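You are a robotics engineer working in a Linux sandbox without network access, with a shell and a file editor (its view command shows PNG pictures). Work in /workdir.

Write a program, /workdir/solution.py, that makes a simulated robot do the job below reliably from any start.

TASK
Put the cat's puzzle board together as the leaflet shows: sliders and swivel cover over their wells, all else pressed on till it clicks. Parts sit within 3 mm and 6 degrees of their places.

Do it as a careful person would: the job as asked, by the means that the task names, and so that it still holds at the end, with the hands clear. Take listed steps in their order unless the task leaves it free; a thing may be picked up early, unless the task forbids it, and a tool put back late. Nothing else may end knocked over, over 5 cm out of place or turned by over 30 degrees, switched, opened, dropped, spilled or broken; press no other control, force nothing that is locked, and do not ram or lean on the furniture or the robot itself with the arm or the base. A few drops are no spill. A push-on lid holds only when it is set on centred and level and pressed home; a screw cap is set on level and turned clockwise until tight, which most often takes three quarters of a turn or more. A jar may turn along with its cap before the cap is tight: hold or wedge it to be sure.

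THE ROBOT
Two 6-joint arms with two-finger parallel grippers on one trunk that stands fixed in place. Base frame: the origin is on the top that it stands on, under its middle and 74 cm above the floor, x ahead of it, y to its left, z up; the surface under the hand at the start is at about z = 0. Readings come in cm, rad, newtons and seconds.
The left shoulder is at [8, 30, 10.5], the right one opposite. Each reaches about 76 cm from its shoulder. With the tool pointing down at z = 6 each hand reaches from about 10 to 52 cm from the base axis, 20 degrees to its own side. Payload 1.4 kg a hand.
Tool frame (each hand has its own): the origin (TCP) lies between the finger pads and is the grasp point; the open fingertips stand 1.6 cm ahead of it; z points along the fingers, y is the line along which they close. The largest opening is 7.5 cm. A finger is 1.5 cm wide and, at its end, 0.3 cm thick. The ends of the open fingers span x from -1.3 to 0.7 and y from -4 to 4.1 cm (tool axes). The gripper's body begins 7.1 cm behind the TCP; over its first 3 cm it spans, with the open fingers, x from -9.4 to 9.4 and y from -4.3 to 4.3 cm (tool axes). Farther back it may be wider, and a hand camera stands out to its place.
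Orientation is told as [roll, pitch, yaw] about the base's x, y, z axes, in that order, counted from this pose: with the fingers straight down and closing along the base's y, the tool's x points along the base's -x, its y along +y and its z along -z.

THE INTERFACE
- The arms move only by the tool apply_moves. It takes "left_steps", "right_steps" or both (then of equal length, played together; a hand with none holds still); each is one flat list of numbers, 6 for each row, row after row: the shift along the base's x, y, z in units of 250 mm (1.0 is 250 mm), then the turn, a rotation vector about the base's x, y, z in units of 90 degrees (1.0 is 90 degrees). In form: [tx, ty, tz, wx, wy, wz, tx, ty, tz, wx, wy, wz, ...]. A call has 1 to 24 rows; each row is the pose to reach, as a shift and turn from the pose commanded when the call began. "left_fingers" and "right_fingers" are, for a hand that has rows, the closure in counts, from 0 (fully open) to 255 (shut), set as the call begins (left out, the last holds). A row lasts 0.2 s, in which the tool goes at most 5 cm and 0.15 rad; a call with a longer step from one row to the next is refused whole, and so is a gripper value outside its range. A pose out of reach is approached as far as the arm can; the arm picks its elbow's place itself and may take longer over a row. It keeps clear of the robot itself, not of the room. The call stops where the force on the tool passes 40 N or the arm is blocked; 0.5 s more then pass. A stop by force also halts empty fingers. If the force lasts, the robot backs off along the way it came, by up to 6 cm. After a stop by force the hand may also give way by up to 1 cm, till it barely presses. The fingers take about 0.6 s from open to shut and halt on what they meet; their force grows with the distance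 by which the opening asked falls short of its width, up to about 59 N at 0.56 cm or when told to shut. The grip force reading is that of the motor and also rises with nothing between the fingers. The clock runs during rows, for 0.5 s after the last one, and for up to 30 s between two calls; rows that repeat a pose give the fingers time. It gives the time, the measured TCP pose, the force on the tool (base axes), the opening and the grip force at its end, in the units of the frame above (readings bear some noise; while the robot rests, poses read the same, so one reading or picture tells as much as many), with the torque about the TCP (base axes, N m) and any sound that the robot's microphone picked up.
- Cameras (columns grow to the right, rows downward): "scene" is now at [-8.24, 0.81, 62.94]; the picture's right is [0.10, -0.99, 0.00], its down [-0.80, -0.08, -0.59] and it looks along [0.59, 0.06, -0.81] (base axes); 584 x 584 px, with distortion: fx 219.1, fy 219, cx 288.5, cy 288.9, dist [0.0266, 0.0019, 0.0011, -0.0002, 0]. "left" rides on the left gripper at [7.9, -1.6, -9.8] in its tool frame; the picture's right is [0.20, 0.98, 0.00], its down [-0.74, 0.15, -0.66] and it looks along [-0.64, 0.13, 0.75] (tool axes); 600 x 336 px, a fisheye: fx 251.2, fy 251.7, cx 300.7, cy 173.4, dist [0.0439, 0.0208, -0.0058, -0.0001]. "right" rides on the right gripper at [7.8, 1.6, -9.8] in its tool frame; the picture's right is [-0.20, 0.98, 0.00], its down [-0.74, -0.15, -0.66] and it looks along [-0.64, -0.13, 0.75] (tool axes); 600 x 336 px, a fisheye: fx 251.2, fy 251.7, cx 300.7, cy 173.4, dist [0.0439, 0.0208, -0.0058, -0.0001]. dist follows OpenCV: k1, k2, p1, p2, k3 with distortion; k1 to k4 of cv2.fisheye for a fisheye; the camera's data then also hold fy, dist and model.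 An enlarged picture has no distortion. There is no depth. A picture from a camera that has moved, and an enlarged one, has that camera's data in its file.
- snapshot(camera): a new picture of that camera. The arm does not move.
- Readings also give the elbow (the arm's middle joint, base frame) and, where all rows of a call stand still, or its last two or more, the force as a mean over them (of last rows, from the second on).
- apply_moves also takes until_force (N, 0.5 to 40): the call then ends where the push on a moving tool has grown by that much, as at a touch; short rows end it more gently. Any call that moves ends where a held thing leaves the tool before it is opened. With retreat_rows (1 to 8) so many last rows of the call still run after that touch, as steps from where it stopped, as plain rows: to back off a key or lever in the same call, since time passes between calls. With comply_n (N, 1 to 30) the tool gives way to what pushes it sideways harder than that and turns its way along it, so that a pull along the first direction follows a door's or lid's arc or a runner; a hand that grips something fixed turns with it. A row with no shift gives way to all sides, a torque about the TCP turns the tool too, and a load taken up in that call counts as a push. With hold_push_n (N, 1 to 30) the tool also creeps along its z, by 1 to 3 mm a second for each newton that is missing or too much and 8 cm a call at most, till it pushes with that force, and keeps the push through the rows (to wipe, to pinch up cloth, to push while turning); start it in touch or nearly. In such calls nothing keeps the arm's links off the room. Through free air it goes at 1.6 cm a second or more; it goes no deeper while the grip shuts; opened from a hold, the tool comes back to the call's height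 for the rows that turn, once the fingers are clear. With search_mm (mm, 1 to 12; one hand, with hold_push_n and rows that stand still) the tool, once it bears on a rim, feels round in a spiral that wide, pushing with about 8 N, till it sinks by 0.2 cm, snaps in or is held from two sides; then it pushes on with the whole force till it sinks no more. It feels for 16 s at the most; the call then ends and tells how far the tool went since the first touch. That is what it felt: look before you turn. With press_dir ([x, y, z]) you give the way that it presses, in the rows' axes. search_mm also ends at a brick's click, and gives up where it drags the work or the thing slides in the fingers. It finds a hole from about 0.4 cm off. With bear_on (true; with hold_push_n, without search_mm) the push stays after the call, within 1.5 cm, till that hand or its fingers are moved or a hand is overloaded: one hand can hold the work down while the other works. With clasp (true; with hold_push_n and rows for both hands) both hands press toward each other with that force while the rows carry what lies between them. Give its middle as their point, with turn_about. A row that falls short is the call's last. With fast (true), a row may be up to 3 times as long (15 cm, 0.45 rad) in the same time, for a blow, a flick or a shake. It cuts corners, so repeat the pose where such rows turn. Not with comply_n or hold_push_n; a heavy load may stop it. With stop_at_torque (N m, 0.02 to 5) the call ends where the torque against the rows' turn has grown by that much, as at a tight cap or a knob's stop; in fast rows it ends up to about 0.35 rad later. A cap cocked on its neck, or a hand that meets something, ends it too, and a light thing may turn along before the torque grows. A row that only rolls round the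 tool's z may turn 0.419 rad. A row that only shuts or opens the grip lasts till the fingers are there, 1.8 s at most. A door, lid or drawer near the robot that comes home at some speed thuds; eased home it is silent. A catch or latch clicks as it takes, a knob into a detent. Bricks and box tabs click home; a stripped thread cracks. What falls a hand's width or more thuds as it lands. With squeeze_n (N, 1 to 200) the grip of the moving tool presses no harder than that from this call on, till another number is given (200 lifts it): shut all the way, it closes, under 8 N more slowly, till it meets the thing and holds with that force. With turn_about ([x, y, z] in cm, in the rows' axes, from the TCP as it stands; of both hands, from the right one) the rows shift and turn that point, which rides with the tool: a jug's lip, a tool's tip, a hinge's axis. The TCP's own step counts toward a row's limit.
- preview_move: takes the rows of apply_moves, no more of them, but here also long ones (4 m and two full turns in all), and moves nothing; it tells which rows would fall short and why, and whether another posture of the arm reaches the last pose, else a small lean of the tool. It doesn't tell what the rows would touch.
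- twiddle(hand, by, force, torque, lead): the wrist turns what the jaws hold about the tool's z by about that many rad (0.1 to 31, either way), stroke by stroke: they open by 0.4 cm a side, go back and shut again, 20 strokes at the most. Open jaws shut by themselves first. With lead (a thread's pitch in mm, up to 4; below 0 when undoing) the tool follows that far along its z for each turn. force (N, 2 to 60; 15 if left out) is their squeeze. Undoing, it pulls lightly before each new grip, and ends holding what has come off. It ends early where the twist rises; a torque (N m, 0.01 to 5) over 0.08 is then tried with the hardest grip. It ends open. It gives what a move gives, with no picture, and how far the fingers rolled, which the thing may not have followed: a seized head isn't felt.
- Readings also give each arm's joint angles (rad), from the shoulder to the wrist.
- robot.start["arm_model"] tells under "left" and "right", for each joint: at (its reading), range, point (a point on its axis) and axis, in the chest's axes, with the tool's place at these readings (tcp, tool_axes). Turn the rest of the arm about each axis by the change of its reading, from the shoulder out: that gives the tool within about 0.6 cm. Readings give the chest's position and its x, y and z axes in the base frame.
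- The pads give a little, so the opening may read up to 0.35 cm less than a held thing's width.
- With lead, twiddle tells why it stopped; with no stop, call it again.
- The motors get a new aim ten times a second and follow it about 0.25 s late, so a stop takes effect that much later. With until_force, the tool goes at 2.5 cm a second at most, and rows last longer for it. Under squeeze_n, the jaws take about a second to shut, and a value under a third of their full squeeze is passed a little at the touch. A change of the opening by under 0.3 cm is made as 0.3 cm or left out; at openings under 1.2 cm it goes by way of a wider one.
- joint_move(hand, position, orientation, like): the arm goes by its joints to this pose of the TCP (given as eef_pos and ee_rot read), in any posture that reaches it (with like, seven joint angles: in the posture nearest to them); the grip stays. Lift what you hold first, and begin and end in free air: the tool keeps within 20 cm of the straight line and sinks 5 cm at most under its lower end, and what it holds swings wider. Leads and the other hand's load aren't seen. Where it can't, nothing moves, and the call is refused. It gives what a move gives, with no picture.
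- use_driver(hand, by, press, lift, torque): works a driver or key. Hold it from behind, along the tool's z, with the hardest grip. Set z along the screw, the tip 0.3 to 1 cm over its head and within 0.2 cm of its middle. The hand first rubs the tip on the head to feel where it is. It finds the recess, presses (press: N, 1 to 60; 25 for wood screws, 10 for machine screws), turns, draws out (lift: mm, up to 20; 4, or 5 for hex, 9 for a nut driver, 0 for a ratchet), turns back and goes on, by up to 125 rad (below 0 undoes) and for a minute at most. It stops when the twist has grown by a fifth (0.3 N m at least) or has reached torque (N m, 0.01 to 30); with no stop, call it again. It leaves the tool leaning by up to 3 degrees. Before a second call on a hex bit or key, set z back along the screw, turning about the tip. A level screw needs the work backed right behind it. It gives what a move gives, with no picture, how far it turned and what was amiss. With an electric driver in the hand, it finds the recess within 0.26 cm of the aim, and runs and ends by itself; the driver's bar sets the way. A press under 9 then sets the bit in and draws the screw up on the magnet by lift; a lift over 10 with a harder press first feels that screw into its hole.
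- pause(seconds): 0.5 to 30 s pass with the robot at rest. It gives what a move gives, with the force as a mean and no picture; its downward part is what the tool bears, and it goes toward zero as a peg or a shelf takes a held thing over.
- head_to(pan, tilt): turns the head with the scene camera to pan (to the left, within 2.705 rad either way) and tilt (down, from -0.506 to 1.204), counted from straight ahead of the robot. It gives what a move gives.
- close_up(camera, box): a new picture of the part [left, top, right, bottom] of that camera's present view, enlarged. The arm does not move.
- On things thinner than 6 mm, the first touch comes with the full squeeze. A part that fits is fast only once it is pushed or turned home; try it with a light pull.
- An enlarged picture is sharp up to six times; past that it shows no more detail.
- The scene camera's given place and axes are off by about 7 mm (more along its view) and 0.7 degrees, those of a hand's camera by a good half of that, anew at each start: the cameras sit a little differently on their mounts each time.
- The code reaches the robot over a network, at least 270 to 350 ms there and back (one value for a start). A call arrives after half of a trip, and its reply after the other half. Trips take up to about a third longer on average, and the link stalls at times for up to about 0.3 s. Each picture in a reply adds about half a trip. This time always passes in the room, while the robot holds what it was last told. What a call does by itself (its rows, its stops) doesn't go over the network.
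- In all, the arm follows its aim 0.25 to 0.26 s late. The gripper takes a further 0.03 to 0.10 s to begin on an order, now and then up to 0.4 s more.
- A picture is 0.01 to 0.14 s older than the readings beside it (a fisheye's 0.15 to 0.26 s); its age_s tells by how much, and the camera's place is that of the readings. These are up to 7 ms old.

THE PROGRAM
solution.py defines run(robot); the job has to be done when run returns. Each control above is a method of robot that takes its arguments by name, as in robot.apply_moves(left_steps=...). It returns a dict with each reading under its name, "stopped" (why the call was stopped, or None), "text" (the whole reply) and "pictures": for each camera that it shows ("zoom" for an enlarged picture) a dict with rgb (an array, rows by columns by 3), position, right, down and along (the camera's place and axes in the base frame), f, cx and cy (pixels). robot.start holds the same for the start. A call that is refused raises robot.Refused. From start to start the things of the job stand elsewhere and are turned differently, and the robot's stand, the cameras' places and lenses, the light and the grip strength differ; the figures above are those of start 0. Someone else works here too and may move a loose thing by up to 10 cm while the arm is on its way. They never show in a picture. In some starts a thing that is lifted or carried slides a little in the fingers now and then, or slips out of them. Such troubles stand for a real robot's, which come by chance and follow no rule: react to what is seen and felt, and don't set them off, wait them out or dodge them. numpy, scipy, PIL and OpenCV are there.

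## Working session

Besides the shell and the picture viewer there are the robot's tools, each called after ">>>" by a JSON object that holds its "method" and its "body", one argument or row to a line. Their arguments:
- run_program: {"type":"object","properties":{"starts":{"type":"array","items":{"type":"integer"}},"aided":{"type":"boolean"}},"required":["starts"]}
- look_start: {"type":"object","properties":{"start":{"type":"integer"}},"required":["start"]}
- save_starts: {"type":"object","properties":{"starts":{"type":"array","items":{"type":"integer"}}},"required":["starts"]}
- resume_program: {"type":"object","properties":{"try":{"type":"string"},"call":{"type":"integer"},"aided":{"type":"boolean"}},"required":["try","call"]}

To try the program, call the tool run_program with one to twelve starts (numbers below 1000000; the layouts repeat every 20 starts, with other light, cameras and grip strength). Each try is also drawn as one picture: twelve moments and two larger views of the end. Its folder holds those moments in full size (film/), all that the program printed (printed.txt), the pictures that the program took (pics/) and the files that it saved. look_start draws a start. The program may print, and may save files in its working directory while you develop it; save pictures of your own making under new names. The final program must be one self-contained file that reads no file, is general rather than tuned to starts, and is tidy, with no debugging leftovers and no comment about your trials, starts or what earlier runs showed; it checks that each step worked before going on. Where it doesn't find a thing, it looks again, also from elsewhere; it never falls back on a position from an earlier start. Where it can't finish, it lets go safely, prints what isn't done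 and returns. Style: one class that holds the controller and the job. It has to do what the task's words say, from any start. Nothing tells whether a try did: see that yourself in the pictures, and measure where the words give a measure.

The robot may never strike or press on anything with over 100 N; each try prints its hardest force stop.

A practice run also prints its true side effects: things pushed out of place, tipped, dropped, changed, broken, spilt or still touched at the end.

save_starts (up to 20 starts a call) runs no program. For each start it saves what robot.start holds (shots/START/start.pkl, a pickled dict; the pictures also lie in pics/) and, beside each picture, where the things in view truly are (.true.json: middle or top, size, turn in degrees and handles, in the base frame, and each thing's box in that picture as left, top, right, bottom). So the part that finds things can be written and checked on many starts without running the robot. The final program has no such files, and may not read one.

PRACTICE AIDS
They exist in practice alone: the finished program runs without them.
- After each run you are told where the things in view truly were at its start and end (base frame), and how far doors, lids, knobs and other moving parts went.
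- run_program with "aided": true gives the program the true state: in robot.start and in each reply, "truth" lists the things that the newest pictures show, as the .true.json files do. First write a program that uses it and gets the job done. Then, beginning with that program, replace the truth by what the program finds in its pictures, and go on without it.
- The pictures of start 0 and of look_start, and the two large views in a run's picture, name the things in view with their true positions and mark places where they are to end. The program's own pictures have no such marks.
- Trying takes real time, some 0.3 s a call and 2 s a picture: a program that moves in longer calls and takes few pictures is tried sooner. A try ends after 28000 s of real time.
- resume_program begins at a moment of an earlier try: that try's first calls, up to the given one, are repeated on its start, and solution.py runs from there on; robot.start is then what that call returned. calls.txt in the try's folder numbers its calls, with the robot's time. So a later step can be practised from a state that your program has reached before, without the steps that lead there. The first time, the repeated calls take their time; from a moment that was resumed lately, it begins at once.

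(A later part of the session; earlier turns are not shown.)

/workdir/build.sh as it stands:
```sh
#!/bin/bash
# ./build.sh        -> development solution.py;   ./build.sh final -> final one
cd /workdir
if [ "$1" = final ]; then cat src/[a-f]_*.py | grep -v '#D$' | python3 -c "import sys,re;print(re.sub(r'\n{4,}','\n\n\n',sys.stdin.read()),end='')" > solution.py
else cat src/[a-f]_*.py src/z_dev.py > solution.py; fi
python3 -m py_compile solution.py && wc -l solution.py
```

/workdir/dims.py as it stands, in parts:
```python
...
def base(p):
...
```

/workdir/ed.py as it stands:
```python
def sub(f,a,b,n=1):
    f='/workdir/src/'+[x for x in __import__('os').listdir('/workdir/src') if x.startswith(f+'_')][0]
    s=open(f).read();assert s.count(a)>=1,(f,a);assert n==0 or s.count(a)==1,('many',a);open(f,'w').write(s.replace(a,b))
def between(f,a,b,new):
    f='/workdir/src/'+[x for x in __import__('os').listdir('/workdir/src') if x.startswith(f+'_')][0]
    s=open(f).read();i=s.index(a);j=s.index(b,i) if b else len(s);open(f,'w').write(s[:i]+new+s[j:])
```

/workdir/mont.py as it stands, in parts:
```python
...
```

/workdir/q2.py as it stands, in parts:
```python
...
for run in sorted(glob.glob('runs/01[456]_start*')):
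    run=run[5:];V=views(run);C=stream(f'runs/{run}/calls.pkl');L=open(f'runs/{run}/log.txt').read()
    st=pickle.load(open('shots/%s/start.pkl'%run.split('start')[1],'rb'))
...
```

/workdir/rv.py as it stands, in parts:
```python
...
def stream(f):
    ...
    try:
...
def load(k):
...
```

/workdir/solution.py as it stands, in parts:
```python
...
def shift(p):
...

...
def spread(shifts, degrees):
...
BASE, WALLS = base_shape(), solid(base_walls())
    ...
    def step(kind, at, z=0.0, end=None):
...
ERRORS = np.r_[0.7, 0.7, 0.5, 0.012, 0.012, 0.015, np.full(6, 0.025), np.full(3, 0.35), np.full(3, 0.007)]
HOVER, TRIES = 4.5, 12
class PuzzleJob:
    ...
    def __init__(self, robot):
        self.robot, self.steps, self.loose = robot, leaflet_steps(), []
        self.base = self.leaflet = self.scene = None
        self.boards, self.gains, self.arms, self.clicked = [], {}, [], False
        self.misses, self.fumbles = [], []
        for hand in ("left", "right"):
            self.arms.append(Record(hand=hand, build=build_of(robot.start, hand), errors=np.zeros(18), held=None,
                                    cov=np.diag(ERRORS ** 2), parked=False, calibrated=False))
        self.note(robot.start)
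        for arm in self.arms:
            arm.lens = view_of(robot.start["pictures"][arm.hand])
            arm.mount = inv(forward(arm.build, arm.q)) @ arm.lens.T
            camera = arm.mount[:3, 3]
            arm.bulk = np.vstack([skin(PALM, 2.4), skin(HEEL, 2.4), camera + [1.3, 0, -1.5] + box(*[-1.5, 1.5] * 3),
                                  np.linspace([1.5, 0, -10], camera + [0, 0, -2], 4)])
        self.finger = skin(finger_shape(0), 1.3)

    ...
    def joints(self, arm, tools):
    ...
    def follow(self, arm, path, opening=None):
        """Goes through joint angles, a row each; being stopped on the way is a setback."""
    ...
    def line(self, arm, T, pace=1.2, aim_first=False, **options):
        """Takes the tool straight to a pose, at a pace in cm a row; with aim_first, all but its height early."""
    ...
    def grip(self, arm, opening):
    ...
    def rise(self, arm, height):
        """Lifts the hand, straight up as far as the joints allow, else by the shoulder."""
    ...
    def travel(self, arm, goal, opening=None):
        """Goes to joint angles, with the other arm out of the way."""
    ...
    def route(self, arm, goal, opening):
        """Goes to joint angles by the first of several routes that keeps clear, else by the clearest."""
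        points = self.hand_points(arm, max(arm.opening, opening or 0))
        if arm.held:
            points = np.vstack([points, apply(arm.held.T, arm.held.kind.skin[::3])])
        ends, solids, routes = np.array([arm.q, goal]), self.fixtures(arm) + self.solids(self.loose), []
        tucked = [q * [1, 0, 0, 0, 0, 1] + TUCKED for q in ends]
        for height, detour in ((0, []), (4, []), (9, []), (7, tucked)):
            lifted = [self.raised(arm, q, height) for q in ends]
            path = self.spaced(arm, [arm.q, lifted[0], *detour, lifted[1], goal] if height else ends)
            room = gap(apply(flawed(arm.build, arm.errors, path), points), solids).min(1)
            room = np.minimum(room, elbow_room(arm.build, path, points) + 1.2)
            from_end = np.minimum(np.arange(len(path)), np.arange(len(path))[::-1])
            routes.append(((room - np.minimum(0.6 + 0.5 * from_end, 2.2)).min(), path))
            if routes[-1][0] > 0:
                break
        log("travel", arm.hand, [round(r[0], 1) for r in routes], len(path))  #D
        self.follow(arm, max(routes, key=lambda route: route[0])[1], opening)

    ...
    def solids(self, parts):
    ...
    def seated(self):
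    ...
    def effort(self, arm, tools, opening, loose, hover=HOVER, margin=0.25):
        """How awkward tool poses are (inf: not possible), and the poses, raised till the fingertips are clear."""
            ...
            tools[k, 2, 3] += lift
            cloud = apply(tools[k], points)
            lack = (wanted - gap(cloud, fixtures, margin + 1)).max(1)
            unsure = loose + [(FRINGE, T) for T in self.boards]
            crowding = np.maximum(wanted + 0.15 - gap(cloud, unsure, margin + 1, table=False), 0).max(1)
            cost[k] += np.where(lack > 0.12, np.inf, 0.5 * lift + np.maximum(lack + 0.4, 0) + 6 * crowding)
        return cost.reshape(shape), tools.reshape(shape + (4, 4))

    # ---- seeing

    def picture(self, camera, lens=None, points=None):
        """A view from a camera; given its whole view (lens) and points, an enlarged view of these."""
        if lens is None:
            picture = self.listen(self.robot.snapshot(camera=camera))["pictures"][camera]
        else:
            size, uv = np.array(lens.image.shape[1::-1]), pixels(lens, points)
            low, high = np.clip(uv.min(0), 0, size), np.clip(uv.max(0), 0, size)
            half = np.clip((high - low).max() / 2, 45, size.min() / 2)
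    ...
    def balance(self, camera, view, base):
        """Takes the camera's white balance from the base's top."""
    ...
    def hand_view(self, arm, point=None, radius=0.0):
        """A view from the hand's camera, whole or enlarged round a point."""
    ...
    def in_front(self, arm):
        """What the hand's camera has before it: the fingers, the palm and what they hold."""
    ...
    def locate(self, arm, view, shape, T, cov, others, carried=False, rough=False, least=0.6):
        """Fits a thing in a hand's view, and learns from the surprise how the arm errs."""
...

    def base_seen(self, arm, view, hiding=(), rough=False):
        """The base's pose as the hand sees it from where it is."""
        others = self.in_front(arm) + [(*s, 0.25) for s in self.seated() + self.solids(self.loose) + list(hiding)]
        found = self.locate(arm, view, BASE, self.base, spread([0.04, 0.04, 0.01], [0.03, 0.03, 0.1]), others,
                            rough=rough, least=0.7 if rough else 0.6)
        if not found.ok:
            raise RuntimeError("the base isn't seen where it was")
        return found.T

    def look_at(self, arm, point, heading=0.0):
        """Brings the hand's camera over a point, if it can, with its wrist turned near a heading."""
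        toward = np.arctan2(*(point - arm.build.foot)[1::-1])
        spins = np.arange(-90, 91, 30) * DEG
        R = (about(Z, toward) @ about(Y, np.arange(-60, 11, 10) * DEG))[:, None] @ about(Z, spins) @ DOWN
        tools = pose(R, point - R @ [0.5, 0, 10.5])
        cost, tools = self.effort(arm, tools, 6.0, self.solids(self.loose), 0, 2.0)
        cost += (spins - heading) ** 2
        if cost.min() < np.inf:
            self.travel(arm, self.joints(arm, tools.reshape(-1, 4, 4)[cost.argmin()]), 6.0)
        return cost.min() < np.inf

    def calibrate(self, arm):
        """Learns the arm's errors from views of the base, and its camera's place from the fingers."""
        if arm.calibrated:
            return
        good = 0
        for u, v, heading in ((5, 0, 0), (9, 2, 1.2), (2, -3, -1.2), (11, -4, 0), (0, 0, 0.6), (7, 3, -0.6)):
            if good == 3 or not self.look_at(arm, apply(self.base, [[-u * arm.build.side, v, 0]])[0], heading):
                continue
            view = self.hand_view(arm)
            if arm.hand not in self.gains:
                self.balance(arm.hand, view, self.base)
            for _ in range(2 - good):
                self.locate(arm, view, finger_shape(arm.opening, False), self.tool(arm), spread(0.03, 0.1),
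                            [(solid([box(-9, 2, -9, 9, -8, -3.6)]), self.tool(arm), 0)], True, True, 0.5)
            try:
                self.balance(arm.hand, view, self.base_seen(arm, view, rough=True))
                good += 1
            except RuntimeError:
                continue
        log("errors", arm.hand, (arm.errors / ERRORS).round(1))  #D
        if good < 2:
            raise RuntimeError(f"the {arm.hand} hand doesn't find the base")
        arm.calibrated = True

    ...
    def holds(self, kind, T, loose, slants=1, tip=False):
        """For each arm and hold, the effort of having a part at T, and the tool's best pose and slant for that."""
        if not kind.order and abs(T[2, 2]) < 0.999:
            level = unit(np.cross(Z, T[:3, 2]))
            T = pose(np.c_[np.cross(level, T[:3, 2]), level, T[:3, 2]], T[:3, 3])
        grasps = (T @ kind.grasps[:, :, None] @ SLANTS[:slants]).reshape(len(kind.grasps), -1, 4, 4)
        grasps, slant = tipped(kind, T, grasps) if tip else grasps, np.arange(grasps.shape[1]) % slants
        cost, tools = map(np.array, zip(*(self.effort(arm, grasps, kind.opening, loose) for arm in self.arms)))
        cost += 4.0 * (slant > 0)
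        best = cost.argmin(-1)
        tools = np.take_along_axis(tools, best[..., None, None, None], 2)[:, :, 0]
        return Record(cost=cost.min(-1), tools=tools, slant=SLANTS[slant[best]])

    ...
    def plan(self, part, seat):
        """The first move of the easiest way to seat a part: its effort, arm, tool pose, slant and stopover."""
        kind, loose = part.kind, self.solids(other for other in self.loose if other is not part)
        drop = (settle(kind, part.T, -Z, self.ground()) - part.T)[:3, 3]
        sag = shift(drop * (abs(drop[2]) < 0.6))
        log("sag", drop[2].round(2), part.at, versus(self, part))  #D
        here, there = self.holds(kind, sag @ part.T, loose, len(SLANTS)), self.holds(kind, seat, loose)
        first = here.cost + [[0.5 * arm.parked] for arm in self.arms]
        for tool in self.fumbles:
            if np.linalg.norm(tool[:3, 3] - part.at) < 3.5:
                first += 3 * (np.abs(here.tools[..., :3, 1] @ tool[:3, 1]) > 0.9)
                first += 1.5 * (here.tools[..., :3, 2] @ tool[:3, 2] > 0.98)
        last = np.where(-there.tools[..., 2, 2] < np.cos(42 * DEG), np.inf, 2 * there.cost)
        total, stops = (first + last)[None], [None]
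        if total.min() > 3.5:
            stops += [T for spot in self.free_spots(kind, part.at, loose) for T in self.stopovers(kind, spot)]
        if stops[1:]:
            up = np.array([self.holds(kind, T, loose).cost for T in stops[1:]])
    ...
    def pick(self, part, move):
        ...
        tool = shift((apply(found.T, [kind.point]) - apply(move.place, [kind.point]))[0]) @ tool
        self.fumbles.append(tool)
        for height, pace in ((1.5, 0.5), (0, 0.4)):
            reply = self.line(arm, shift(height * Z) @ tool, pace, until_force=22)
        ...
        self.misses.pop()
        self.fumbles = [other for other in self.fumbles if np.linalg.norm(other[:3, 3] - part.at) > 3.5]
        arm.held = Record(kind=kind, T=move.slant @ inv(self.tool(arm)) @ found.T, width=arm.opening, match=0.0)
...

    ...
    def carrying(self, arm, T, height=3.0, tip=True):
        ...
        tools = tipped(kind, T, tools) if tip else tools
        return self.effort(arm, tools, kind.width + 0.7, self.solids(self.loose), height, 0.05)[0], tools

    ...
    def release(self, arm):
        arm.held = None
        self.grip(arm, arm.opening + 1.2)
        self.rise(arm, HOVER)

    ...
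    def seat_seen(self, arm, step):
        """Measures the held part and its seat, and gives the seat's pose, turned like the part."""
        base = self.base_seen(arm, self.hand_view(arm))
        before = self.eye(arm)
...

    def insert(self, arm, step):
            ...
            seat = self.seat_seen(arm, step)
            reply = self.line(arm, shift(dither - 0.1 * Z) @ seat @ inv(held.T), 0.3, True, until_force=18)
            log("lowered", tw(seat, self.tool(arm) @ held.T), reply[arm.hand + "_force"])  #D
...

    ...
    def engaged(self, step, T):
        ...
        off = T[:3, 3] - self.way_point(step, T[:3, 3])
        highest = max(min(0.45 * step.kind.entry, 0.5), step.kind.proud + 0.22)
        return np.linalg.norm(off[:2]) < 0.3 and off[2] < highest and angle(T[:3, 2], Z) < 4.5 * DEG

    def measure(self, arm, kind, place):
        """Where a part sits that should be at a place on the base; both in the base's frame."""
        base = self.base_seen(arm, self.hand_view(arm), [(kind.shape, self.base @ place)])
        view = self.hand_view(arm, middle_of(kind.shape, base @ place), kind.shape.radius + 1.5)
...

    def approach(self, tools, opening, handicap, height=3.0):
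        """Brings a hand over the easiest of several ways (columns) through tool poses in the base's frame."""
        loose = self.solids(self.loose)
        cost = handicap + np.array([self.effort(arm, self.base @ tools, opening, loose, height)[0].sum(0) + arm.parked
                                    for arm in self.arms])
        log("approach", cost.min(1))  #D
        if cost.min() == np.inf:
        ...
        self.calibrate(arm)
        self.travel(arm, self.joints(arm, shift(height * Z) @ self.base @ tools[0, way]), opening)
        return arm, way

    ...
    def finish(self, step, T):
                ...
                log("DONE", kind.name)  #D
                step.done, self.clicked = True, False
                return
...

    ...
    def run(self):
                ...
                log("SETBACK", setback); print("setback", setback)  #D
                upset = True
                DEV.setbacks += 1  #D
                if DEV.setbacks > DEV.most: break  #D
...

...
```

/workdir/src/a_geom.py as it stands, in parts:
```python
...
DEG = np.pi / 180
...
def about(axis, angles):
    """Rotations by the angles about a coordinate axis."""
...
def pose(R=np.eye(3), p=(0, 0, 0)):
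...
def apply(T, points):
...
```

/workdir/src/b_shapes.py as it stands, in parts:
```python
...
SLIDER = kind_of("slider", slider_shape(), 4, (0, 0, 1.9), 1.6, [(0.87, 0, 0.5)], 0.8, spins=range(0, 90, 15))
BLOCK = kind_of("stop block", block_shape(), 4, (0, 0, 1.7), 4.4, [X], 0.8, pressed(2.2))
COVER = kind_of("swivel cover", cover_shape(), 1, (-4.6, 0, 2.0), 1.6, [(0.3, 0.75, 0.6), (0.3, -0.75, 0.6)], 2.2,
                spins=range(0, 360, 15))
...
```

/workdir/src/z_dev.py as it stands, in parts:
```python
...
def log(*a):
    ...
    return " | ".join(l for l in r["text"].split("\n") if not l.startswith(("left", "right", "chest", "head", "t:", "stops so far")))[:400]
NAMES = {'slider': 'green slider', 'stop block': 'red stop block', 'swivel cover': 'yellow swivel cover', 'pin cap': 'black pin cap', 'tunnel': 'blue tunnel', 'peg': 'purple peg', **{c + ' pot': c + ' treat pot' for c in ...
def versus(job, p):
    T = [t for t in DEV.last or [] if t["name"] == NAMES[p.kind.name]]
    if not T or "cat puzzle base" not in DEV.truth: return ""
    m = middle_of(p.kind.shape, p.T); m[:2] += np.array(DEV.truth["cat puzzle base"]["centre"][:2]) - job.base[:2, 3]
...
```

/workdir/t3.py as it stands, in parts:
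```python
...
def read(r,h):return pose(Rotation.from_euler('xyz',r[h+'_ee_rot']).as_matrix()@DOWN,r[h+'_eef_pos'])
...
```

View /workdir/v/a.png

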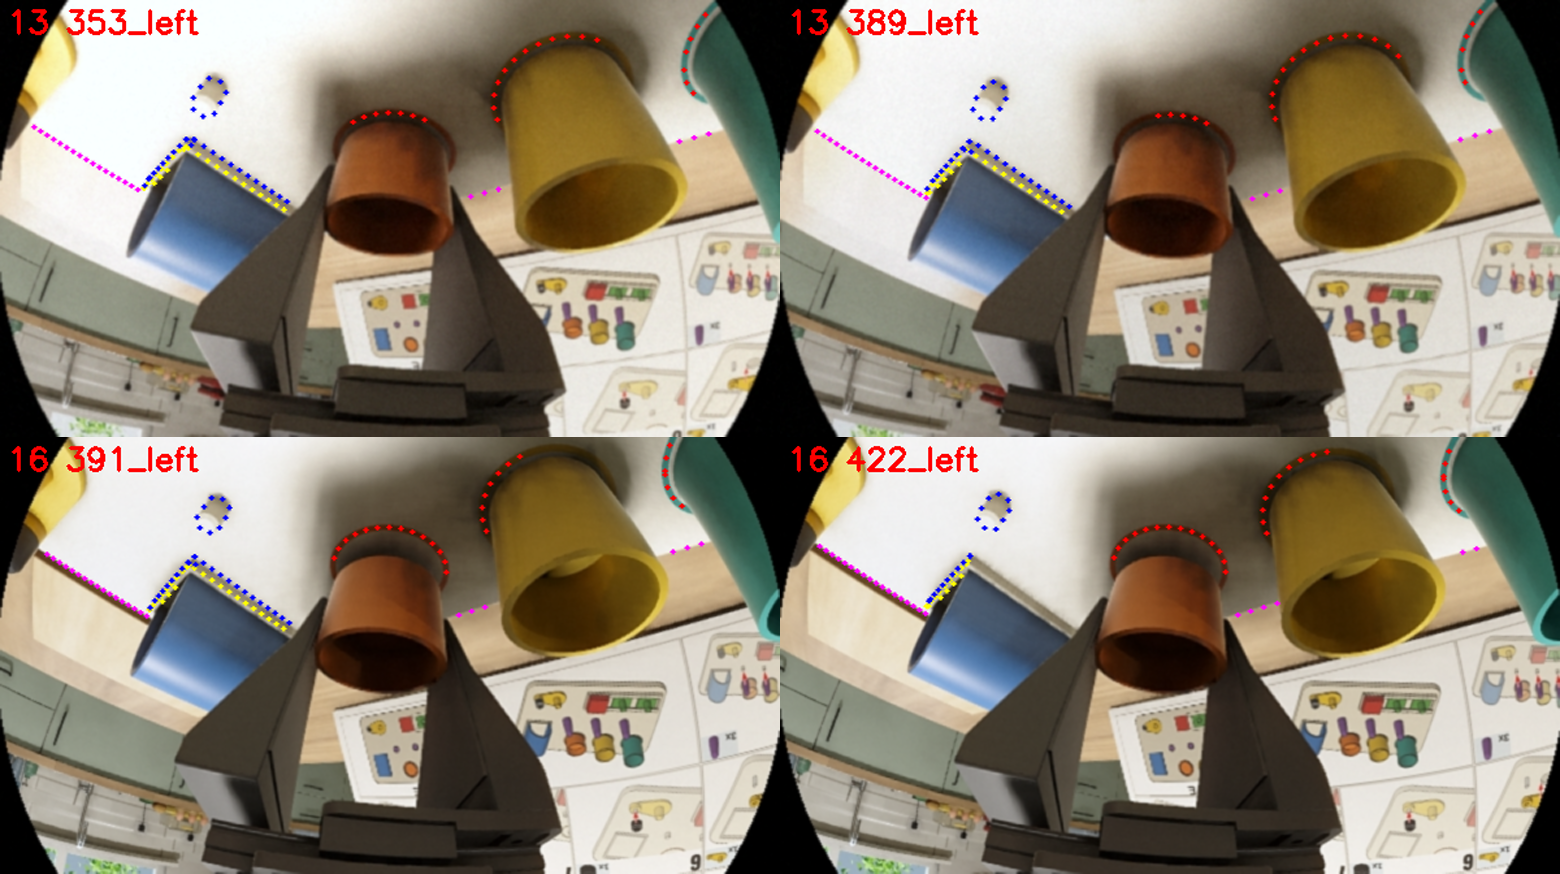

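```bash
cd /workdir && cat > ih.py <<'EOF'
# in-hand estimate vs truth at the first "off" line after each pick
from rv import *
import re
N={'slider': 'green slider', 'stop block': 'red stop block', 'swivel cover': 'yellow swivel cover', 'pin cap': 'black pin cap', 'tunnel': 'blue tunnel', 'peg': 'purple peg', **{c + ' pot': c + ' treat pot' for c in ('teal', 'yellow', 'orange')}}
R={}
for run in sys.argv[1:]:
    C=stream(f'runs/{run}/calls.pkl');L=open(f'runs/{run}/log.txt').read().split('\n');name=None;base=None;k=0
    for l in L:
        m=re.match(r'\[(\d+)\|\d+\] gripped ([a-z ]+) ',l)
        if m:name=m[2];k=0
        m=re.match(r'\[(\d+)\|\d+\] off .* in base \[(.*)\]',l)
        if m:
            k+=1
            if k!=2:continue
            n=int(m[1]);p=np.array(m[2].split(),float);tr=C[n-1][2].get('truth') or []
            for j in range(n-1,0,-1):
                b=[t for t in C[j][2].get('truth') or [] if t['name']=='cat puzzle base']
                if b:base=b[0];break
            B=pose(about(Z,base['yaw']*DEG),[*base['centre'][:2],1.8]);w=apply(B,[p])[0]
            t=[t for t in tr if t['name']==N[name]]
            if not t:continue
            t=min(t,key=lambda t:np.linalg.norm(w-t['centre']));e=w-t['centre']
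            R.setdefault(name,[]).append('%s:%s t%d'%(run[2:3]+run[9:],(e*10).round().astype(int),t['tilt']))
for k,v in R.items():print(k,' '.join(v[:16]).replace('  ',' ').replace('[ ','['))
EOF
python3 ih.py 016_start0 016_start6 018_start1 018_start9 018_start13 018_start16; python3 - <<'EOF'
import json,glob,collections
S=collections.defaultdict(collections.Counter)
for f in glob.glob('/workdir/shots/*/pics/*scene*.true.json'):
    d=json.load(open(f));d=d if isinstance(d,list) else d.get('things',d)
    for t in d:
        if 'peg' in t['name'] or 'cap' in t['name']:S[t['name']][str(t.get('size'))]+=1
print(S)
EOF
```

```text
slider 60:[1 2 0] t1 60:[1 1 0] t1 66:[1 0 0] t1 66:[1 1 0] t1 81:[1 0 1] t1 81:[1 1 1] t0 89:[1 1 1] t1 89:[1 1 0] t1 813:[1 0 0] t1 813:[0 -1 0] t2 816:[2 1 0] t1 816:[1 1 0] t1
stop block 60:[1 0 1] t0 66:[0 1 0] t0 81:[0 0 1] t0 89:[0 0 1] t0 813:[0 0 0] t1 816:[-1 0 0] t1
swivel cover 60:[0 0 0] t1 66:[1 0 0] t0 81:[0 0 0] t0 89:[0 1 0] t1 813:[1 -1 0] t1 816:[1 0 0] t1
pin cap 60:[1 1 -2] t1 66:[0 0 0] t1 81:[1 2 -1] t1 89:[0 2 -1] t1 813:[2 0 -2] t1 816:[1 1 -2] t1
tunnel 60:[1 0 0] t1 66:[1 0 0] t1 81:[0 0 0] t1 89:[0 1 1] t1 813:[1 0 -1] t1 816:[0 0 0] t1
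teal pot 60:[0 0 0] t0 66:[1 -1 0] t0 81:[1 0 0] t0 89:[1 0 0] t1 813:[-1 0 0] t0 816:[0 0 0] t1
yellow pot 60:[1 0 0] t0 66:[1 0 0] t0 81:[1 0 1] t0 89:[1 0 0] t0 813:[0 0 -1] t0 816:[0 0 0] t0
orange pot 60:[1 0 0] t0 66:[1 0 0] t0 81:[1 -1 0] t0 89:[1 0 0] t0 813:[0 0 0] t0 813:[1 1 1] t0 813:[0 0 1] t0 813:[0 1 0] t0 813:[0 1 0] t0 813:[1 1 0] t0 813:[0 0 0] t0 816:[0 0 0] t0 816:[0 0 0] t0 816:[0 0 0] t0 816:[1 0 0] t0 816:[0 0 -1] t0
peg 60:[1 0 0] t1 60:[0 0 1] t1 60:[1 0 0] t1 66:[0 0 1] t0 66:[0 0 0] t1 66:[0 1 1] t0 81:[0 0 1] t0 81:[1 0 1] t1 81:[0 0 1] t1 89:[0 1 1] t0 89:[0 0 0] t1 89:[0 0 1] t0 89:[-1 2 3] t2 89:[1 1 1] t1
defaultdict(<class 'collections.Counter'>, {'purple peg': Counter({'[2.1, 2.1, 5.2]': 59}), 'black pin cap': Counter({'[2.1, 2.1, 2.0]': 20})})
```

```bash
cd /workdir && cat > e.py <<'EOF'
from ed import *
between('f','''    def base_seen(self, arm, view''','''    def look_at(''','''    def fit_base(self, arm, view, hiding=(), rough=False):
        others = self.in_front(arm) + [(*s, 0.25) for s in self.seated() + self.solids(self.loose) + list(hiding)]
        return self.locate(arm, view, BASE, self.base, spread([0.04, 0.04, 0.01], [0.03, 0.03, 0.1]), others,
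                           rough=rough, least=0.7 if rough else 0.6)

    def base_seen(self, arm, hiding=()):
        """The base's pose as the hand sees it from where it is.

        From close by, too little of the base may show; then a look from higher up at the same place stands in.
        """
        found = self.fit_base(arm, self.hand_view(arm), hiding)
        if not found.ok and arm.base is None:
            tool = self.tool(arm)
            self.rise(arm, HOVER)
            found = self.fit_base(arm, self.hand_view(arm), hiding)
            if not found.ok:
                raise RuntimeError("the base isn't seen where it was")
            self.line(arm, tool, 0.8)
        if found.ok:
            arm.base = found.T
        return arm.base

''')
between('f','''            try:
                self.balance(arm.hand, view, self.base_seen''','''        log("errors"''','''            found = self.fit_base(arm, view, rough=True)
            if found.ok:
                self.balance(arm.hand, view, found.T)
                good += 1
''')
sub('f','cov=np.diag(ERRORS ** 2), parked=False, calibrated=False))','cov=np.diag(ERRORS ** 2), base=None, parked=False, calibrated=False))')
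sub('f','''        self.follow(arm, max(routes, key''','''        arm.base = None
        self.follow(arm, max(routes, key''')
sub('f','self.base_seen(arm, self.hand_view(arm))','self.base_seen(arm)')
sub('f','self.base_seen(arm, self.hand_view(arm), [','self.base_seen(arm, [',0)
# fumbles
sub('f','''    # ---- seeing
''','''    def shunned(self, tools):
        """The extra effort of tool poses that are like one in which something went wrong."""
        cost = 0.0
        for tool in self.fumbles:
            alike = 3 * (np.abs(tools[..., :3, 1] @ tool[:3, 1]) > 0.9) + 1.5 * (tools[..., :3, 2] @ tool[:3, 2] > 0.98)
            cost = cost + alike * (np.linalg.norm((tools - tool)[..., :2, 3], axis=-1) < 3)
        return cost

    # ---- seeing
''')
sub('f','cost += 4.0 * (slant > 0)','cost += 4.0 * (slant > 0) + self.shunned(grasps)')
between('f','''        for tool in self.fumbles:
            if np.linalg.norm(tool[:3, 3] - part.at)''','''        last = np.where''','')
sub('f','''        self.fumbles.append(tool)
''','')
sub('f','''np.linalg.norm(other[:3, 3] - part.at) > 3.5]''','''np.linalg.norm(other[:2, 3] - part.at[:2]) > 4]''')
sub('f','''        return self.effort(arm, tools, kind.width + 0.7, self.solids(self.loose), height, 0.05)[0], tools''','''        cost, _ = self.effort(arm, tools, kind.width + 0.7, self.solids(self.loose), height, 0.05)
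        return cost + self.shunned(tools), tools''')
sub('f','''        loose = self.solids(self.loose)
        cost = handicap + np.array([self.effort(arm, self.base @ tools, opening, loose, height)[0].sum(0) + arm.parked
                                    for arm in self.arms])
''','''        loose, tools = self.solids(self.loose), self.base @ tools
        cost = np.array([self.effort(arm, tools, opening, loose, height)[0].sum(0) + arm.parked for arm in self.arms])
        cost += handicap + self.shunned(tools[0])
''')
sub('f','''        self.travel(arm, self.joints(arm, shift(height * Z) @ self.base @ tools[0, way]), opening)
''','''        self.travel(arm, self.joints(arm, shift(height * Z) @ tools[0, way]))
        self.grip(arm, opening)
''')
sub('f','''                step.done, self.clicked = True, False''','''                step.done, self.clicked, self.fumbles = True, False, []''')
sub('f','''                upset = True
''','''                self.fumbles += [self.tool(arm) for arm in self.arms if not arm.parked]
                upset = True
''')
sub('f','''        self.grip(arm, arm.opening + 1.2)
        self.rise(arm, HOVER)''','''        self.grip(arm, arm.opening + 1.2)
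        self.rise(arm, HOVER + 1)''')
sub('f','0.3, True, until_force=18)','0.3, True, until_force=24)')
sub('f','step.kind.proud + 0.22','step.kind.proud + 0.35')
EOF
python3 e.py && ./build.sh && grep -n "base_seen\|fumbles" solution.py | cut -c1-150; grep -h "review" runs/018_start{1,9}/log.txt | sed 's/  */ /g' | cut -c1-100
```

```text
1892 solution.py
1007:        self.misses, self.fumbles = [], []
1181:        for tool in self.fumbles:
1258:    def base_seen(self, arm, hiding=()):
1524:        self.fumbles = [other for other in self.fumbles if np.linalg.norm(other[:2, 3] - part.at[:2]) > 4]
1589:        base = self.base_seen(arm)
1637:        base = self.base_seen(arm, [(kind.shape, self.base @ place)])
1679:        base = self.base_seen(arm, [(kind.shape, self.base @ T)])
1704:            goal = self.base_seen(arm, [(kind.shape, self.base @ step.seat)]) @ tools[k]
1761:                step.done, self.clicked, self.fumbles = True, False, []
1823:                self.fumbles += [self.tool(arm) for arm in self.arms if not arm.parked]
[553|1091] review slider m0.97 sh0.55 [0.7 1.1 0. ] mm [ 0.3 -1. -0.7] deg
[553|1091] review slider m0.97 sh0.54 [ 0.7 0.5 -0. ] mm [ 0.1 -1. -0.3] deg
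[553|1091] review stop block m0.81 sh0.87 [ 0.1 -0.2 -0. ] mm [-0.2 0.1 -0.3] deg
[553|1091] review swivel cover m1.00 sh0.71 [0.1 0.3 0.2] mm [ 0.2 -0.1 0.2] deg
[553|1091] review pin cap m0.93 sh0.73 [-0.6 -0. -0. ] mm [0.1 0.2 0. ] deg
[553|1091] review tunnel m0.95 sh0.95 [-1. -1.1 0. ] mm [-0.3 1.5 -0.2] deg
[553|1091] review teal pot m0.90 sh1.00 [ 0.1 0.3 -0.2] mm [0.2 0.2 0.9] deg
[553|1091] review yellow pot m0.96 sh1.00 [ 0.3 0.2 -0.1] mm [ 0.2 -0. -0. ] deg
[553|1091] review orange pot m0.96 sh1.00 [ 0.2 0.1 -0.1] mm [ 0.2 -0. -0.2] deg
[553|1091] review peg m0.94 sh1.00 [0.1 0.2 0. ] mm [0. 0.5 0.4] deg
[553|1091] review peg m0.94 sh1.00 [ 0.2 0.1 -0. ] mm [-0.2 -0.2 -0.1] deg
[553|1091] review peg m0.92 sh1.00 [ 0.2 0. -0. ] mm [-1.6 -1. -0.1] deg
[725|1371] review slider m0.97 sh0.55 [ 0.5 -0.1 -0. ] mm [ 0.4 0.2 -0.1] deg
[725|1371] review slider m0.94 sh0.55 [-0.4 -0.8 -0.1] mm [ 0.3 -0.1 -0. ] deg
[725|1371] review stop block m0.88 sh0.87 [-0.1 -0.2 -0. ] mm [-0.1 0.2 -0.5] deg
[725|1371] review swivel cover m1.00 sh0.72 [-0.1 -0.1 0.1] mm [ 0.4 0.2 -0.2] deg
[725|1371] review pin cap m0.94 sh0.73 [-0.6 0.1 -0. ] mm [ 0. 0.1 -0.1] deg
[725|1371] review tunnel m0.89 sh0.94 [-0.7 -1.1 -0.3] mm [-0.2 1.5 -0.2] deg
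[725|1371] review teal pot m0.94 sh1.00 [ 0.3 0.6 -0.2] mm [0.3 0.1 0.8] deg
[725|1371] review yellow pot m0.94 sh1.00 [ 0.2 0.4 -0.1] mm [ 0.2 0.1 -0.7] deg
[725|1371] review orange pot m0.87 sh1.00 [ 0. 0.2 -0.1] mm [ 0.1 0.2 -0.2] deg
[725|1371] review peg m0.95 sh1.00 [0.6 0.5 0. ] mm [-0. 0.6 -0.1] deg
[725|1371] review peg m0.95 sh1.00 [ 0.1 0.2 -0. ] mm [-0.2 0.4 -0.2] deg
[725|1371] review peg m0.98 sh1.00 [ 0.3 0.1 -0. ] mm [-0.5 -0.5 -0.3] deg
```

>>> {"method": "run_program", "body": {
  "starts": [13,16,3,2,4,5,7,8],
  "aided": true
}}

```text
start 13: the program ran to its end; ended at 1230 s after 587 calls; force stops 0; side effects: none; picture: runs/019_start13/film.png
truly, at the start (base frame, cm): cat puzzle base middle [29.9, -4.7, 2.0], turned -88.0 degrees; green slider middle [20.8, -37.2, 2.1], turned -30.0 degrees; green slider middle [33.5, -27.5, 2.3], turned -90.0 degrees; yellow swivel cover middle [31.8, -41.2, 2.3], turned -160.0 degrees; teal treat pot middle [40.3, 38.2, 2.9], turned 93.0 degrees; yellow treat pot middle [20.8, 29.0, 2.9], turned 52.0 degrees; orange treat pot middle [36.8, 19.5, 2.5], turned -96.0 degrees; purple peg middle [33.4, 34.4, 1.7], turned 92.0 degrees; purple peg middle [37.6, 30.4, 1.7], turned 98.0 degrees; purple peg middle [42.8, 27.6, 1.8], turned -90.0 degrees; red stop block middle [43.3, -29.9, 1.9], turned 160.0 degrees; blue tunnel middle [44.8, -40.5, 3.5], turned -137.0 degrees; black pin cap middle [21.9, -44.9, 1.0], turned 0.0 degrees; treat pot board middle [34.0, 27.5, 0.4], turned -90.0 degrees; slider board middle [34.0, -33.5, 0.4], turned -90.0 degrees; cat puzzle leaflet middle [61.9, -2.0, 13.3], turned -90.0 degrees
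truly, at the end (base frame, cm): cat puzzle base middle [29.9, -4.7, 2.0], turned -88.0 degrees; green slider middle [22.9, 1.9, 3.3], turned 92.0 degrees; green slider middle [22.7, 7.9, 3.3], turned -88.0 degrees; yellow swivel cover middle [23.0, -15.7, 3.3], turned -88.0 degrees; teal treat pot middle [36.7, 8.0, 4.8], turned 149.0 degrees; yellow treat pot middle [36.9, 1.0, 4.2], turned -131.0 degrees; orange treat pot middle [37.1, -6.0, 3.5], turned -113.0 degrees; purple peg middle [30.2, -2.6, 4.4], turned 136.0 degrees; purple peg middle [30.4, -9.7, 4.4], turned 80.0 degrees; purple peg middle [30.0, 4.4, 4.4], turned 2.0 degrees; red stop block middle [23.1, -4.1, 2.9], turned -88.0 degrees; blue tunnel middle [35.4, -16.3, 4.5], turned -88.0 degrees; black pin cap middle [23.1, -18.7, 4.0], turned 167.0 degrees; slider board middle [34.1, -33.5, 0.4], turned -90.0 degrees
setback the pin cap isn't where it was
the puzzle board is together

start 16: the program ran to its end; ended at 1684 s after 862 calls; force stops 1, the hardest at 42 N; side effects: none; picture: runs/019_start16/film.png
truly, at the start (base frame, cm): cat puzzle base middle [35.0, -3.0, 2.0], turned -90.0 degrees; green slider middle [30.5, -27.5, 2.3], turned -90.0 degrees; green slider middle [38.5, -27.5, 2.3], turned -90.0 degrees; yellow swivel cover middle [37.3, -40.4, 2.3], turned -71.0 degrees; teal treat pot middle [53.8, 49.9, 2.2], turned -93.0 degrees; yellow treat pot middle [25.6, 26.8, 2.8], turned 137.0 degrees; orange treat pot middle [48.8, 18.7, 2.5], turned 152.0 degrees; purple peg middle [25.9, 36.6, 0.9], turned -152.0 degrees; purple peg middle [32.1, 34.3, 1.7], turned 47.0 degrees; purple peg middle [42.5, 45.6, 1.0], turned 66.0 degrees; red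 stop block middle [46.2, -25.2, 1.9], turned 48.0 degrees; blue tunnel middle [46.6, -44.5, 3.4], turned 3.0 degrees; black pin cap middle [28.7, -44.8, 1.0], turned 178.0 degrees; treat pot board middle [39.0, 27.5, 0.4], turned -90.0 degrees; slider board middle [39.0, -33.5, 0.4], turned -90.0 degrees; cat puzzle leaflet middle [65.4, -0.5, 13.3], turned -88.0 degrees
truly, at the end (base frame, cm): cat puzzle base middle [34.9, -1.8, 2.0], turned -90.0 degrees; green slider middle [28.0, 10.4, 3.3], turned -90.0 degrees; green slider middle [28.1, 4.2, 3.3], turned -90.0 degrees; yellow swivel cover middle [27.7, -12.7, 3.3], turned -90.0 degrees; teal treat pot middle [42.1, 10.7, 4.8], turned -139.0 degrees; yellow treat pot middle [42.1, 3.7, 4.2], turned -13.0 degrees; orange treat pot middle [42.1, -3.3, 3.5], turned 119.0 degrees; purple peg middle [35.3, 0.2, 4.4], turned 41.0 degrees; purple peg middle [35.3, 7.2, 4.5], turned 92.0 degrees; purple peg middle [35.3, -6.8, 4.4], turned -94.0 degrees; red stop block middle [28.1, -1.1, 2.9], turned 91.0 degrees; blue tunnel middle [40.1, -13.6, 4.5], turned 91.0 degrees; black pin cap middle [27.7, -15.7, 4.0], turned -115.0 degrees
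setback the peg isn't down in its seat
setback the peg doesn't go into its seat
setback the slider isn't seen on its seat
not done: slider

start 3: the program ran to its end; ended at 1163 s after 564 calls; force stops 0; side effects: none; picture: runs/019_start3/film.png
truly, at the start (base frame, cm): cat puzzle base middle [36.8, -6.8, 2.0], turned -92.0 degrees; green slider middle [30.5, -32.5, 2.3], turned -90.0 degrees; green slider middle [38.5, -32.5, 2.3], turned -90.0 degrees; yellow swivel cover middle [28.8, -39.6, 2.3], turned -174.0 degrees; teal treat pot middle [39.0, 17.5, 3.8], turned -90.0 degrees; yellow treat pot middle [28.8, 32.3, 3.2], turned 98.0 degrees; orange treat pot middle [37.7, 32.1, 2.5], turned -151.0 degrees; purple peg middle [45.4, 24.6, 1.7], turned 44.0 degrees; purple peg middle [28.4, 22.3, 1.7], turned -124.0 degrees; purple peg middle [45.4, 30.6, 1.7], turned 95.0 degrees; red stop block middle [47.0, -32.5, 1.9], turned -90.0 degrees; blue tunnel middle [50.2, -43.5, 3.5], turned -82.0 degrees; black pin cap middle [39.2, -25.3, 1.2], turned 88.0 degrees; treat pot board middle [39.0, 22.5, 0.4], turned -90.0 degrees; slider board middle [39.0, -38.5, 0.4], turned -90.0 degrees; cat puzzle leaflet middle [66.9, -9.9, 13.3], turned -88.0 degrees
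truly, at the end (base frame, cm): cat puzzle base middle [36.8, -6.8, 2.0], turned -92.0 degrees; green slider middle [30.4, 6.1, 3.3], turned -2.0 degrees; green slider middle [30.3, 0.1, 3.3], turned -1.0 degrees; yellow swivel cover middle [29.2, -17.4, 3.3], turned -92.0 degrees; teal treat pot middle [44.5, 5.4, 4.8], turned -96.0 degrees; yellow treat pot middle [44.2, -1.6, 4.2], turned 42.0 degrees; orange treat pot middle [44.0, -8.6, 3.5], turned 142.0 degrees; purple peg middle [37.5, 2.2, 4.4], turned -127.0 degrees; purple peg middle [37.3, -4.8, 4.4], turned 149.0 degrees; purple peg middle [37.0, -11.8, 4.5], turned 141.0 degrees; red stop block middle [30.0, -5.8, 2.9], turned -2.0 degrees; blue tunnel middle [41.6, -18.8, 4.5], turned -92.0 degrees; black pin cap middle [29.1, -20.3, 4.0], turned 102.0 degrees; slider board middle [38.9, -38.7, 0.4], turned -89.0 degrees
the puzzle board is together

start 2: the program ran to its end; ended at 1098 s after 530 calls; force stops 0; side effects: none; picture: runs/019_start2/film.png
truly, at the start (base frame, cm): cat puzzle base middle [26.7, 2.9, 2.0], turned -90.0 degrees; green slider middle [20.5, -22.5, 2.3], turned -90.0 degrees; green slider middle [28.5, -22.5, 2.3], turned -90.0 degrees; yellow swivel cover middle [21.4, -30.3, 2.3], turned 162.0 degrees; teal treat pot middle [29.0, 27.5, 3.8], turned -90.0 degrees; yellow treat pot middle [21.2, 43.8, 2.9], turned 44.0 degrees; orange treat pot middle [39.4, 33.7, 2.5], turned -179.0 degrees; purple peg middle [38.7, 40.2, 1.7], turned 76.0 degrees; purple peg middle [28.1, 38.0, 1.7], turned 110.0 degrees; purple peg middle [22.7, 33.9, 1.7], turned -44.0 degrees; red stop block middle [36.0, -21.1, 1.9], turned 31.0 degrees; blue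 tunnel middle [38.2, -31.6, 3.5], turned -70.0 degrees; black pin cap middle [19.9, -38.0, 1.8], turned -73.0 degrees; slider board middle [29.0, -28.5, 0.4], turned -90.0 degrees; treat pot board middle [29.0, 32.5, 0.4], turned -90.0 degrees; cat puzzle leaflet middle [57.1, -1.9, 13.3], turned -89.0 degrees
truly, at the end (base frame, cm): cat puzzle base middle [26.7, 3.0, 2.0], turned -90.0 degrees; green slider middle [19.9, 9.7, 3.3], turned 1.0 degrees; green slider middle [19.9, 15.6, 3.3], turned 1.0 degrees; yellow swivel cover middle [19.4, -7.9, 3.3], turned -90.0 degrees; teal treat pot middle [33.9, 15.4, 4.8], turned -118.0 degrees; yellow treat pot middle [33.9, 8.4, 4.2], turned -68.0 degrees; orange treat pot middle [33.9, 1.4, 3.5], turned 129.0 degrees; purple peg middle [27.0, -2.0, 4.4], turned -105.0 degrees; purple peg middle [27.0, 5.0, 4.4], turned 146.0 degrees; purple peg middle [27.1, 12.0, 4.4], turned 41.0 degrees; red stop block middle [19.9, 3.8, 2.9], turned 90.0 degrees; blue tunnel middle [31.9, -8.8, 4.5], turned -90.0 degrees; black pin cap middle [19.5, -10.8, 4.0], turned 46.0 degrees; treat pot board middle [29.2, 32.5, 0.4], turned -90.0 degrees; slider board middle [29.0, -28.5, 0.4], turned -90.0 degrees
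setback the slider isn't where it was
the puzzle board is together

start 4: the program ran to its end; ended at 1136 s after 554 calls; force stops 0; side effects: none; picture: runs/019_start4/film.png
truly, at the start (base frame, cm): cat puzzle base middle [39.8, 6.7, 2.0], turned -90.0 degrees; green slider middle [30.5, -17.5, 2.3], turned -90.0 degrees; green slider middle [38.5, -17.5, 2.3], turned -90.0 degrees; yellow swivel cover middle [34.5, -35.2, 2.1], turned -115.0 degrees; teal treat pot middle [24.2, 44.6, 2.3], turned -177.0 degrees; yellow treat pot middle [31.0, 32.5, 3.2], turned -90.0 degrees; orange treat pot middle [42.7, 48.4, 2.3], turned 168.0 degrees; purple peg middle [34.6, 44.7, 1.7], turned -161.0 degrees; purple peg middle [50.5, 39.7, 1.8], turned 166.0 degrees; purple peg middle [42.5, 30.7, 1.8], turned -58.0 degrees; red stop block middle [49.3, -22.7, 1.9], turned 154.0 degrees; blue tunnel middle [44.8, -31.4, 3.5], turned -112.0 degrees; black pin cap middle [31.8, -25.2, 1.8], turned -77.0 degrees; slider board middle [39.0, -23.5, 0.4], turned -90.0 degrees; treat pot board middle [39.0, 37.5, 0.4], turned -90.0 degrees
truly, at the end (base frame, cm): cat puzzle base middle [39.8, 6.7, 2.0], turned -90.0 degrees; green slider middle [32.9, 19.4, 3.3], turned -89.0 degrees; green slider middle [32.9, 13.4, 3.3], turned -89.0 degrees; yellow swivel cover middle [32.7, -4.2, 3.3], turned -90.0 degrees; teal treat pot middle [46.9, 19.3, 4.8], turned 97.0 degrees; yellow treat pot middle [47.0, 12.3, 4.2], turned -143.0 degrees; orange treat pot middle [47.0, 5.3, 3.5], turned 50.0 degrees; purple peg middle [40.2, 8.7, 4.4], turned 147.0 degrees; purple peg middle [40.2, 1.8, 4.5], turned -8.0 degrees; purple peg middle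 [40.1, 15.7, 4.4], turned -18.0 degrees; red stop block middle [33.0, 7.5, 2.9], turned -90.0 degrees; blue tunnel middle [45.1, -5.0, 4.5], turned -90.0 degrees; black pin cap middle [32.7, -7.1, 4.0], turned -62.0 degrees
the puzzle board is together

start 5: the program ran to its end; ended at 1114 s after 565 calls; force stops 0; side effects: none; picture: runs/019_start5/film.png
truly, at the start (base frame, cm): cat puzzle base middle [35.2, -7.7, 2.0], turned -89.0 degrees; green slider middle [30.5, -32.5, 2.3], turned -90.0 degrees; green slider middle [38.5, -32.5, 2.3], turned -90.0 degrees; yellow swivel cover middle [35.6, -41.1, 2.3], turned -23.0 degrees; teal treat pot middle [40.2, 21.6, 3.0], turned 49.0 degrees; yellow treat pot middle [39.8, 30.0, 3.2], turned -122.0 degrees; orange treat pot middle [29.8, 33.7, 2.2], turned 48.0 degrees; purple peg middle [41.0, 14.6, 1.7], turned 43.0 degrees; purple peg middle [48.3, 23.3, 1.8], turned -163.0 degrees; purple peg middle [25.8, 21.8, 1.4], turned -156.0 degrees; red stop block middle [50.3, -31.4, 1.9], turned 51.0 degrees; blue tunnel middle [49.9, -43.0, 3.5], turned 38.0 degrees; black pin cap middle [43.9, -34.4, 1.8], turned 179.0 degrees; treat pot board middle [39.0, 22.5, 0.4], turned -90.0 degrees; slider board middle [39.0, -38.5, 0.4], turned -90.0 degrees; cat puzzle leaflet middle [66.0, -4.7, 13.3], turned -87.0 degrees
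truly, at the end (base frame, cm): cat puzzle base middle [35.2, -7.7, 2.0], turned -89.0 degrees; green slider middle [28.2, 5.0, 3.3], turned 1.0 degrees; green slider middle [28.3, -1.1, 3.3], turned 2.0 degrees; yellow swivel cover middle [28.2, -18.6, 3.3], turned -89.0 degrees; teal treat pot middle [42.2, 5.0, 4.8], turned -107.0 degrees; yellow treat pot middle [42.3, -2.0, 4.2], turned -165.0 degrees; orange treat pot middle [42.4, -9.0, 3.5], turned -80.0 degrees; purple peg middle [35.5, -5.6, 4.5], turned 4.0 degrees; purple peg middle [35.6, -12.7, 4.4], turned 66.0 degrees; purple peg middle [35.4, 1.4, 4.4], turned 131.0 degrees; red stop block middle [28.4, -7.0, 2.9], turned 1.0 degrees; blue tunnel middle [40.6, -19.4, 4.5], turned 92.0 degrees; black pin cap middle [28.2, -21.6, 4.0], turned -150.0 degrees; slider board middle [39.0, -38.5, 0.4], turned -90.0 degrees
setback the slider isn't where it was
the puzzle board is together

start 7: the program ran to its end; ended at 1898 s after 975 calls; force stops 3, the hardest at 56 N; side effects: none; picture: runs/019_start7/film.png
truly, at the start (base frame, cm): cat puzzle base middle [28.1, 12.3, 2.0], turned -87.0 degrees; green slider middle [25.5, -12.5, 2.3], turned -90.0 degrees; green slider middle [33.5, -12.5, 2.3], turned -90.0 degrees; yellow swivel cover middle [32.2, -24.9, 2.3], turned -45.0 degrees; teal treat pot middle [38.7, 39.8, 3.0], turned 152.0 degrees; yellow treat pot middle [26.0, 37.5, 3.2], turned -90.0 degrees; orange treat pot middle [32.2, 49.3, 2.5], turned -115.0 degrees; purple peg middle [45.3, 43.8, 1.7], turned -115.0 degrees; purple peg middle [22.8, 46.8, 1.7], turned -104.0 degrees; purple peg middle [39.2, 50.8, 1.7], turned -109.0 degrees; red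 stop block middle [46.3, -9.7, 1.9], turned -132.0 degrees; blue tunnel middle [44.9, -23.9, 3.5], turned 47.0 degrees; black pin cap middle [24.6, -28.0, 1.8], turned -111.0 degrees; slider board middle [34.0, -18.5, 0.4], turned -90.0 degrees; treat pot board middle [34.0, 42.5, 0.4], turned -90.0 degrees; cat puzzle leaflet middle [60.7, 9.2, 13.3], turned -90.0 degrees
truly, at the end (base frame, cm): cat puzzle base middle [28.3, 12.2, 2.0], turned -88.0 degrees; green slider middle [21.1, 24.6, 3.3], turned -88.0 degrees; green slider middle [21.3, 18.2, 3.3], turned -88.0 degrees; yellow swivel cover middle [21.5, 1.2, 3.3], turned -88.0 degrees; teal treat pot middle [35.1, 25.0, 4.8], turned 145.0 degrees; yellow treat pot middle [35.3, 18.0, 4.2], turned -136.0 degrees; orange treat pot middle [35.6, 11.0, 3.5], turned 171.0 degrees; purple peg middle [28.6, 14.2, 4.4], turned 47.0 degrees; purple peg middle [28.4, 21.2, 4.4], turned -92.0 degrees; purple peg middle [28.8, 7.3, 4.5], turned 19.0 degrees; red stop block middle [21.5, 12.8, 2.9], turned -89.0 degrees; blue tunnel middle [33.9, 0.6, 4.5], turned 92.0 degrees; black pin cap middle [21.6, -1.8, 4.0], turned -63.0 degrees; treat pot board middle [33.9, 42.3, 0.4], turned -90.0 degrees
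setback the peg isn't down in its seat
setback the slider isn't seen on its seat
setback no slider is found
setback no slider is found
setback no slider is found
setback no slider is found
setback no slider is found
setback no slider is found
setback no slider is found
setback no slider is found
not done: slider

start 8: the program ran to its end; ended at 967 s after 502 calls; force stops 0; side effects: none; picture: runs/019_start8/film.png
truly, at the start (base frame, cm): cat puzzle base middle [33.5, 10.4, 2.0], turned -88.0 degrees; green slider middle [29.6, -28.7, 2.3], turned 172.0 degrees; green slider middle [39.4, -13.9, 2.3], turned -92.0 degrees; yellow swivel cover middle [37.0, -26.8, 2.3], turned 99.0 degrees; teal treat pot middle [39.0, 37.5, 3.8], turned -90.0 degrees; yellow treat pot middle [30.7, 40.7, 3.2], turned 95.0 degrees; orange treat pot middle [50.7, 50.6, 2.5], turned -50.0 degrees; purple peg middle [32.5, 56.3, 1.0], turned -92.0 degrees; purple peg middle [43.9, 56.2, 1.0], turned -102.0 degrees; purple peg middle [35.8, 44.6, 1.7], turned 170.0 degrees; red stop block middle [50.4, -15.8, 1.9], turned -157.0 degrees; blue tunnel middle [50.4, -28.9, 3.1], turned 160.0 degrees; black pin cap middle [42.2, -29.1, 1.8], turned 21.0 degrees; slider board middle [39.7, -19.9, 0.4], turned -92.0 degrees; treat pot board middle [39.0, 42.5, 0.4], turned -90.0 degrees
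truly, at the end (base frame, cm): cat puzzle base middle [33.5, 10.4, 2.0], turned -88.0 degrees; green slider middle [26.6, 17.0, 3.3], turned -179.0 degrees; green slider middle [26.4, 23.1, 3.3], turned -89.0 degrees; yellow swivel cover middle [26.7, -0.7, 3.3], turned -88.0 degrees; teal treat pot middle [40.4, 23.1, 4.8], turned -119.0 degrees; yellow treat pot middle [40.6, 16.1, 4.2], turned 41.0 degrees; orange treat pot middle [40.8, 9.1, 3.5], turned 11.0 degrees; purple peg middle [33.9, 12.4, 4.4], turned 95.0 degrees; purple peg middle [34.1, 5.4, 4.4], turned -122.0 degrees; purple peg middle [33.6, 19.4, 4.5], turned -13.0 degrees; red stop block middle [26.7, 11.0, 2.9], turned -89.0 degrees; blue tunnel middle [39.1, -1.2, 4.5], turned 92.0 degrees; black pin cap middle [26.8, -3.6, 4.0], turned 68.0 degrees; treat pot board middle [38.9, 42.6, 0.4], turned -90.0 degrees
the puzzle board is together
```

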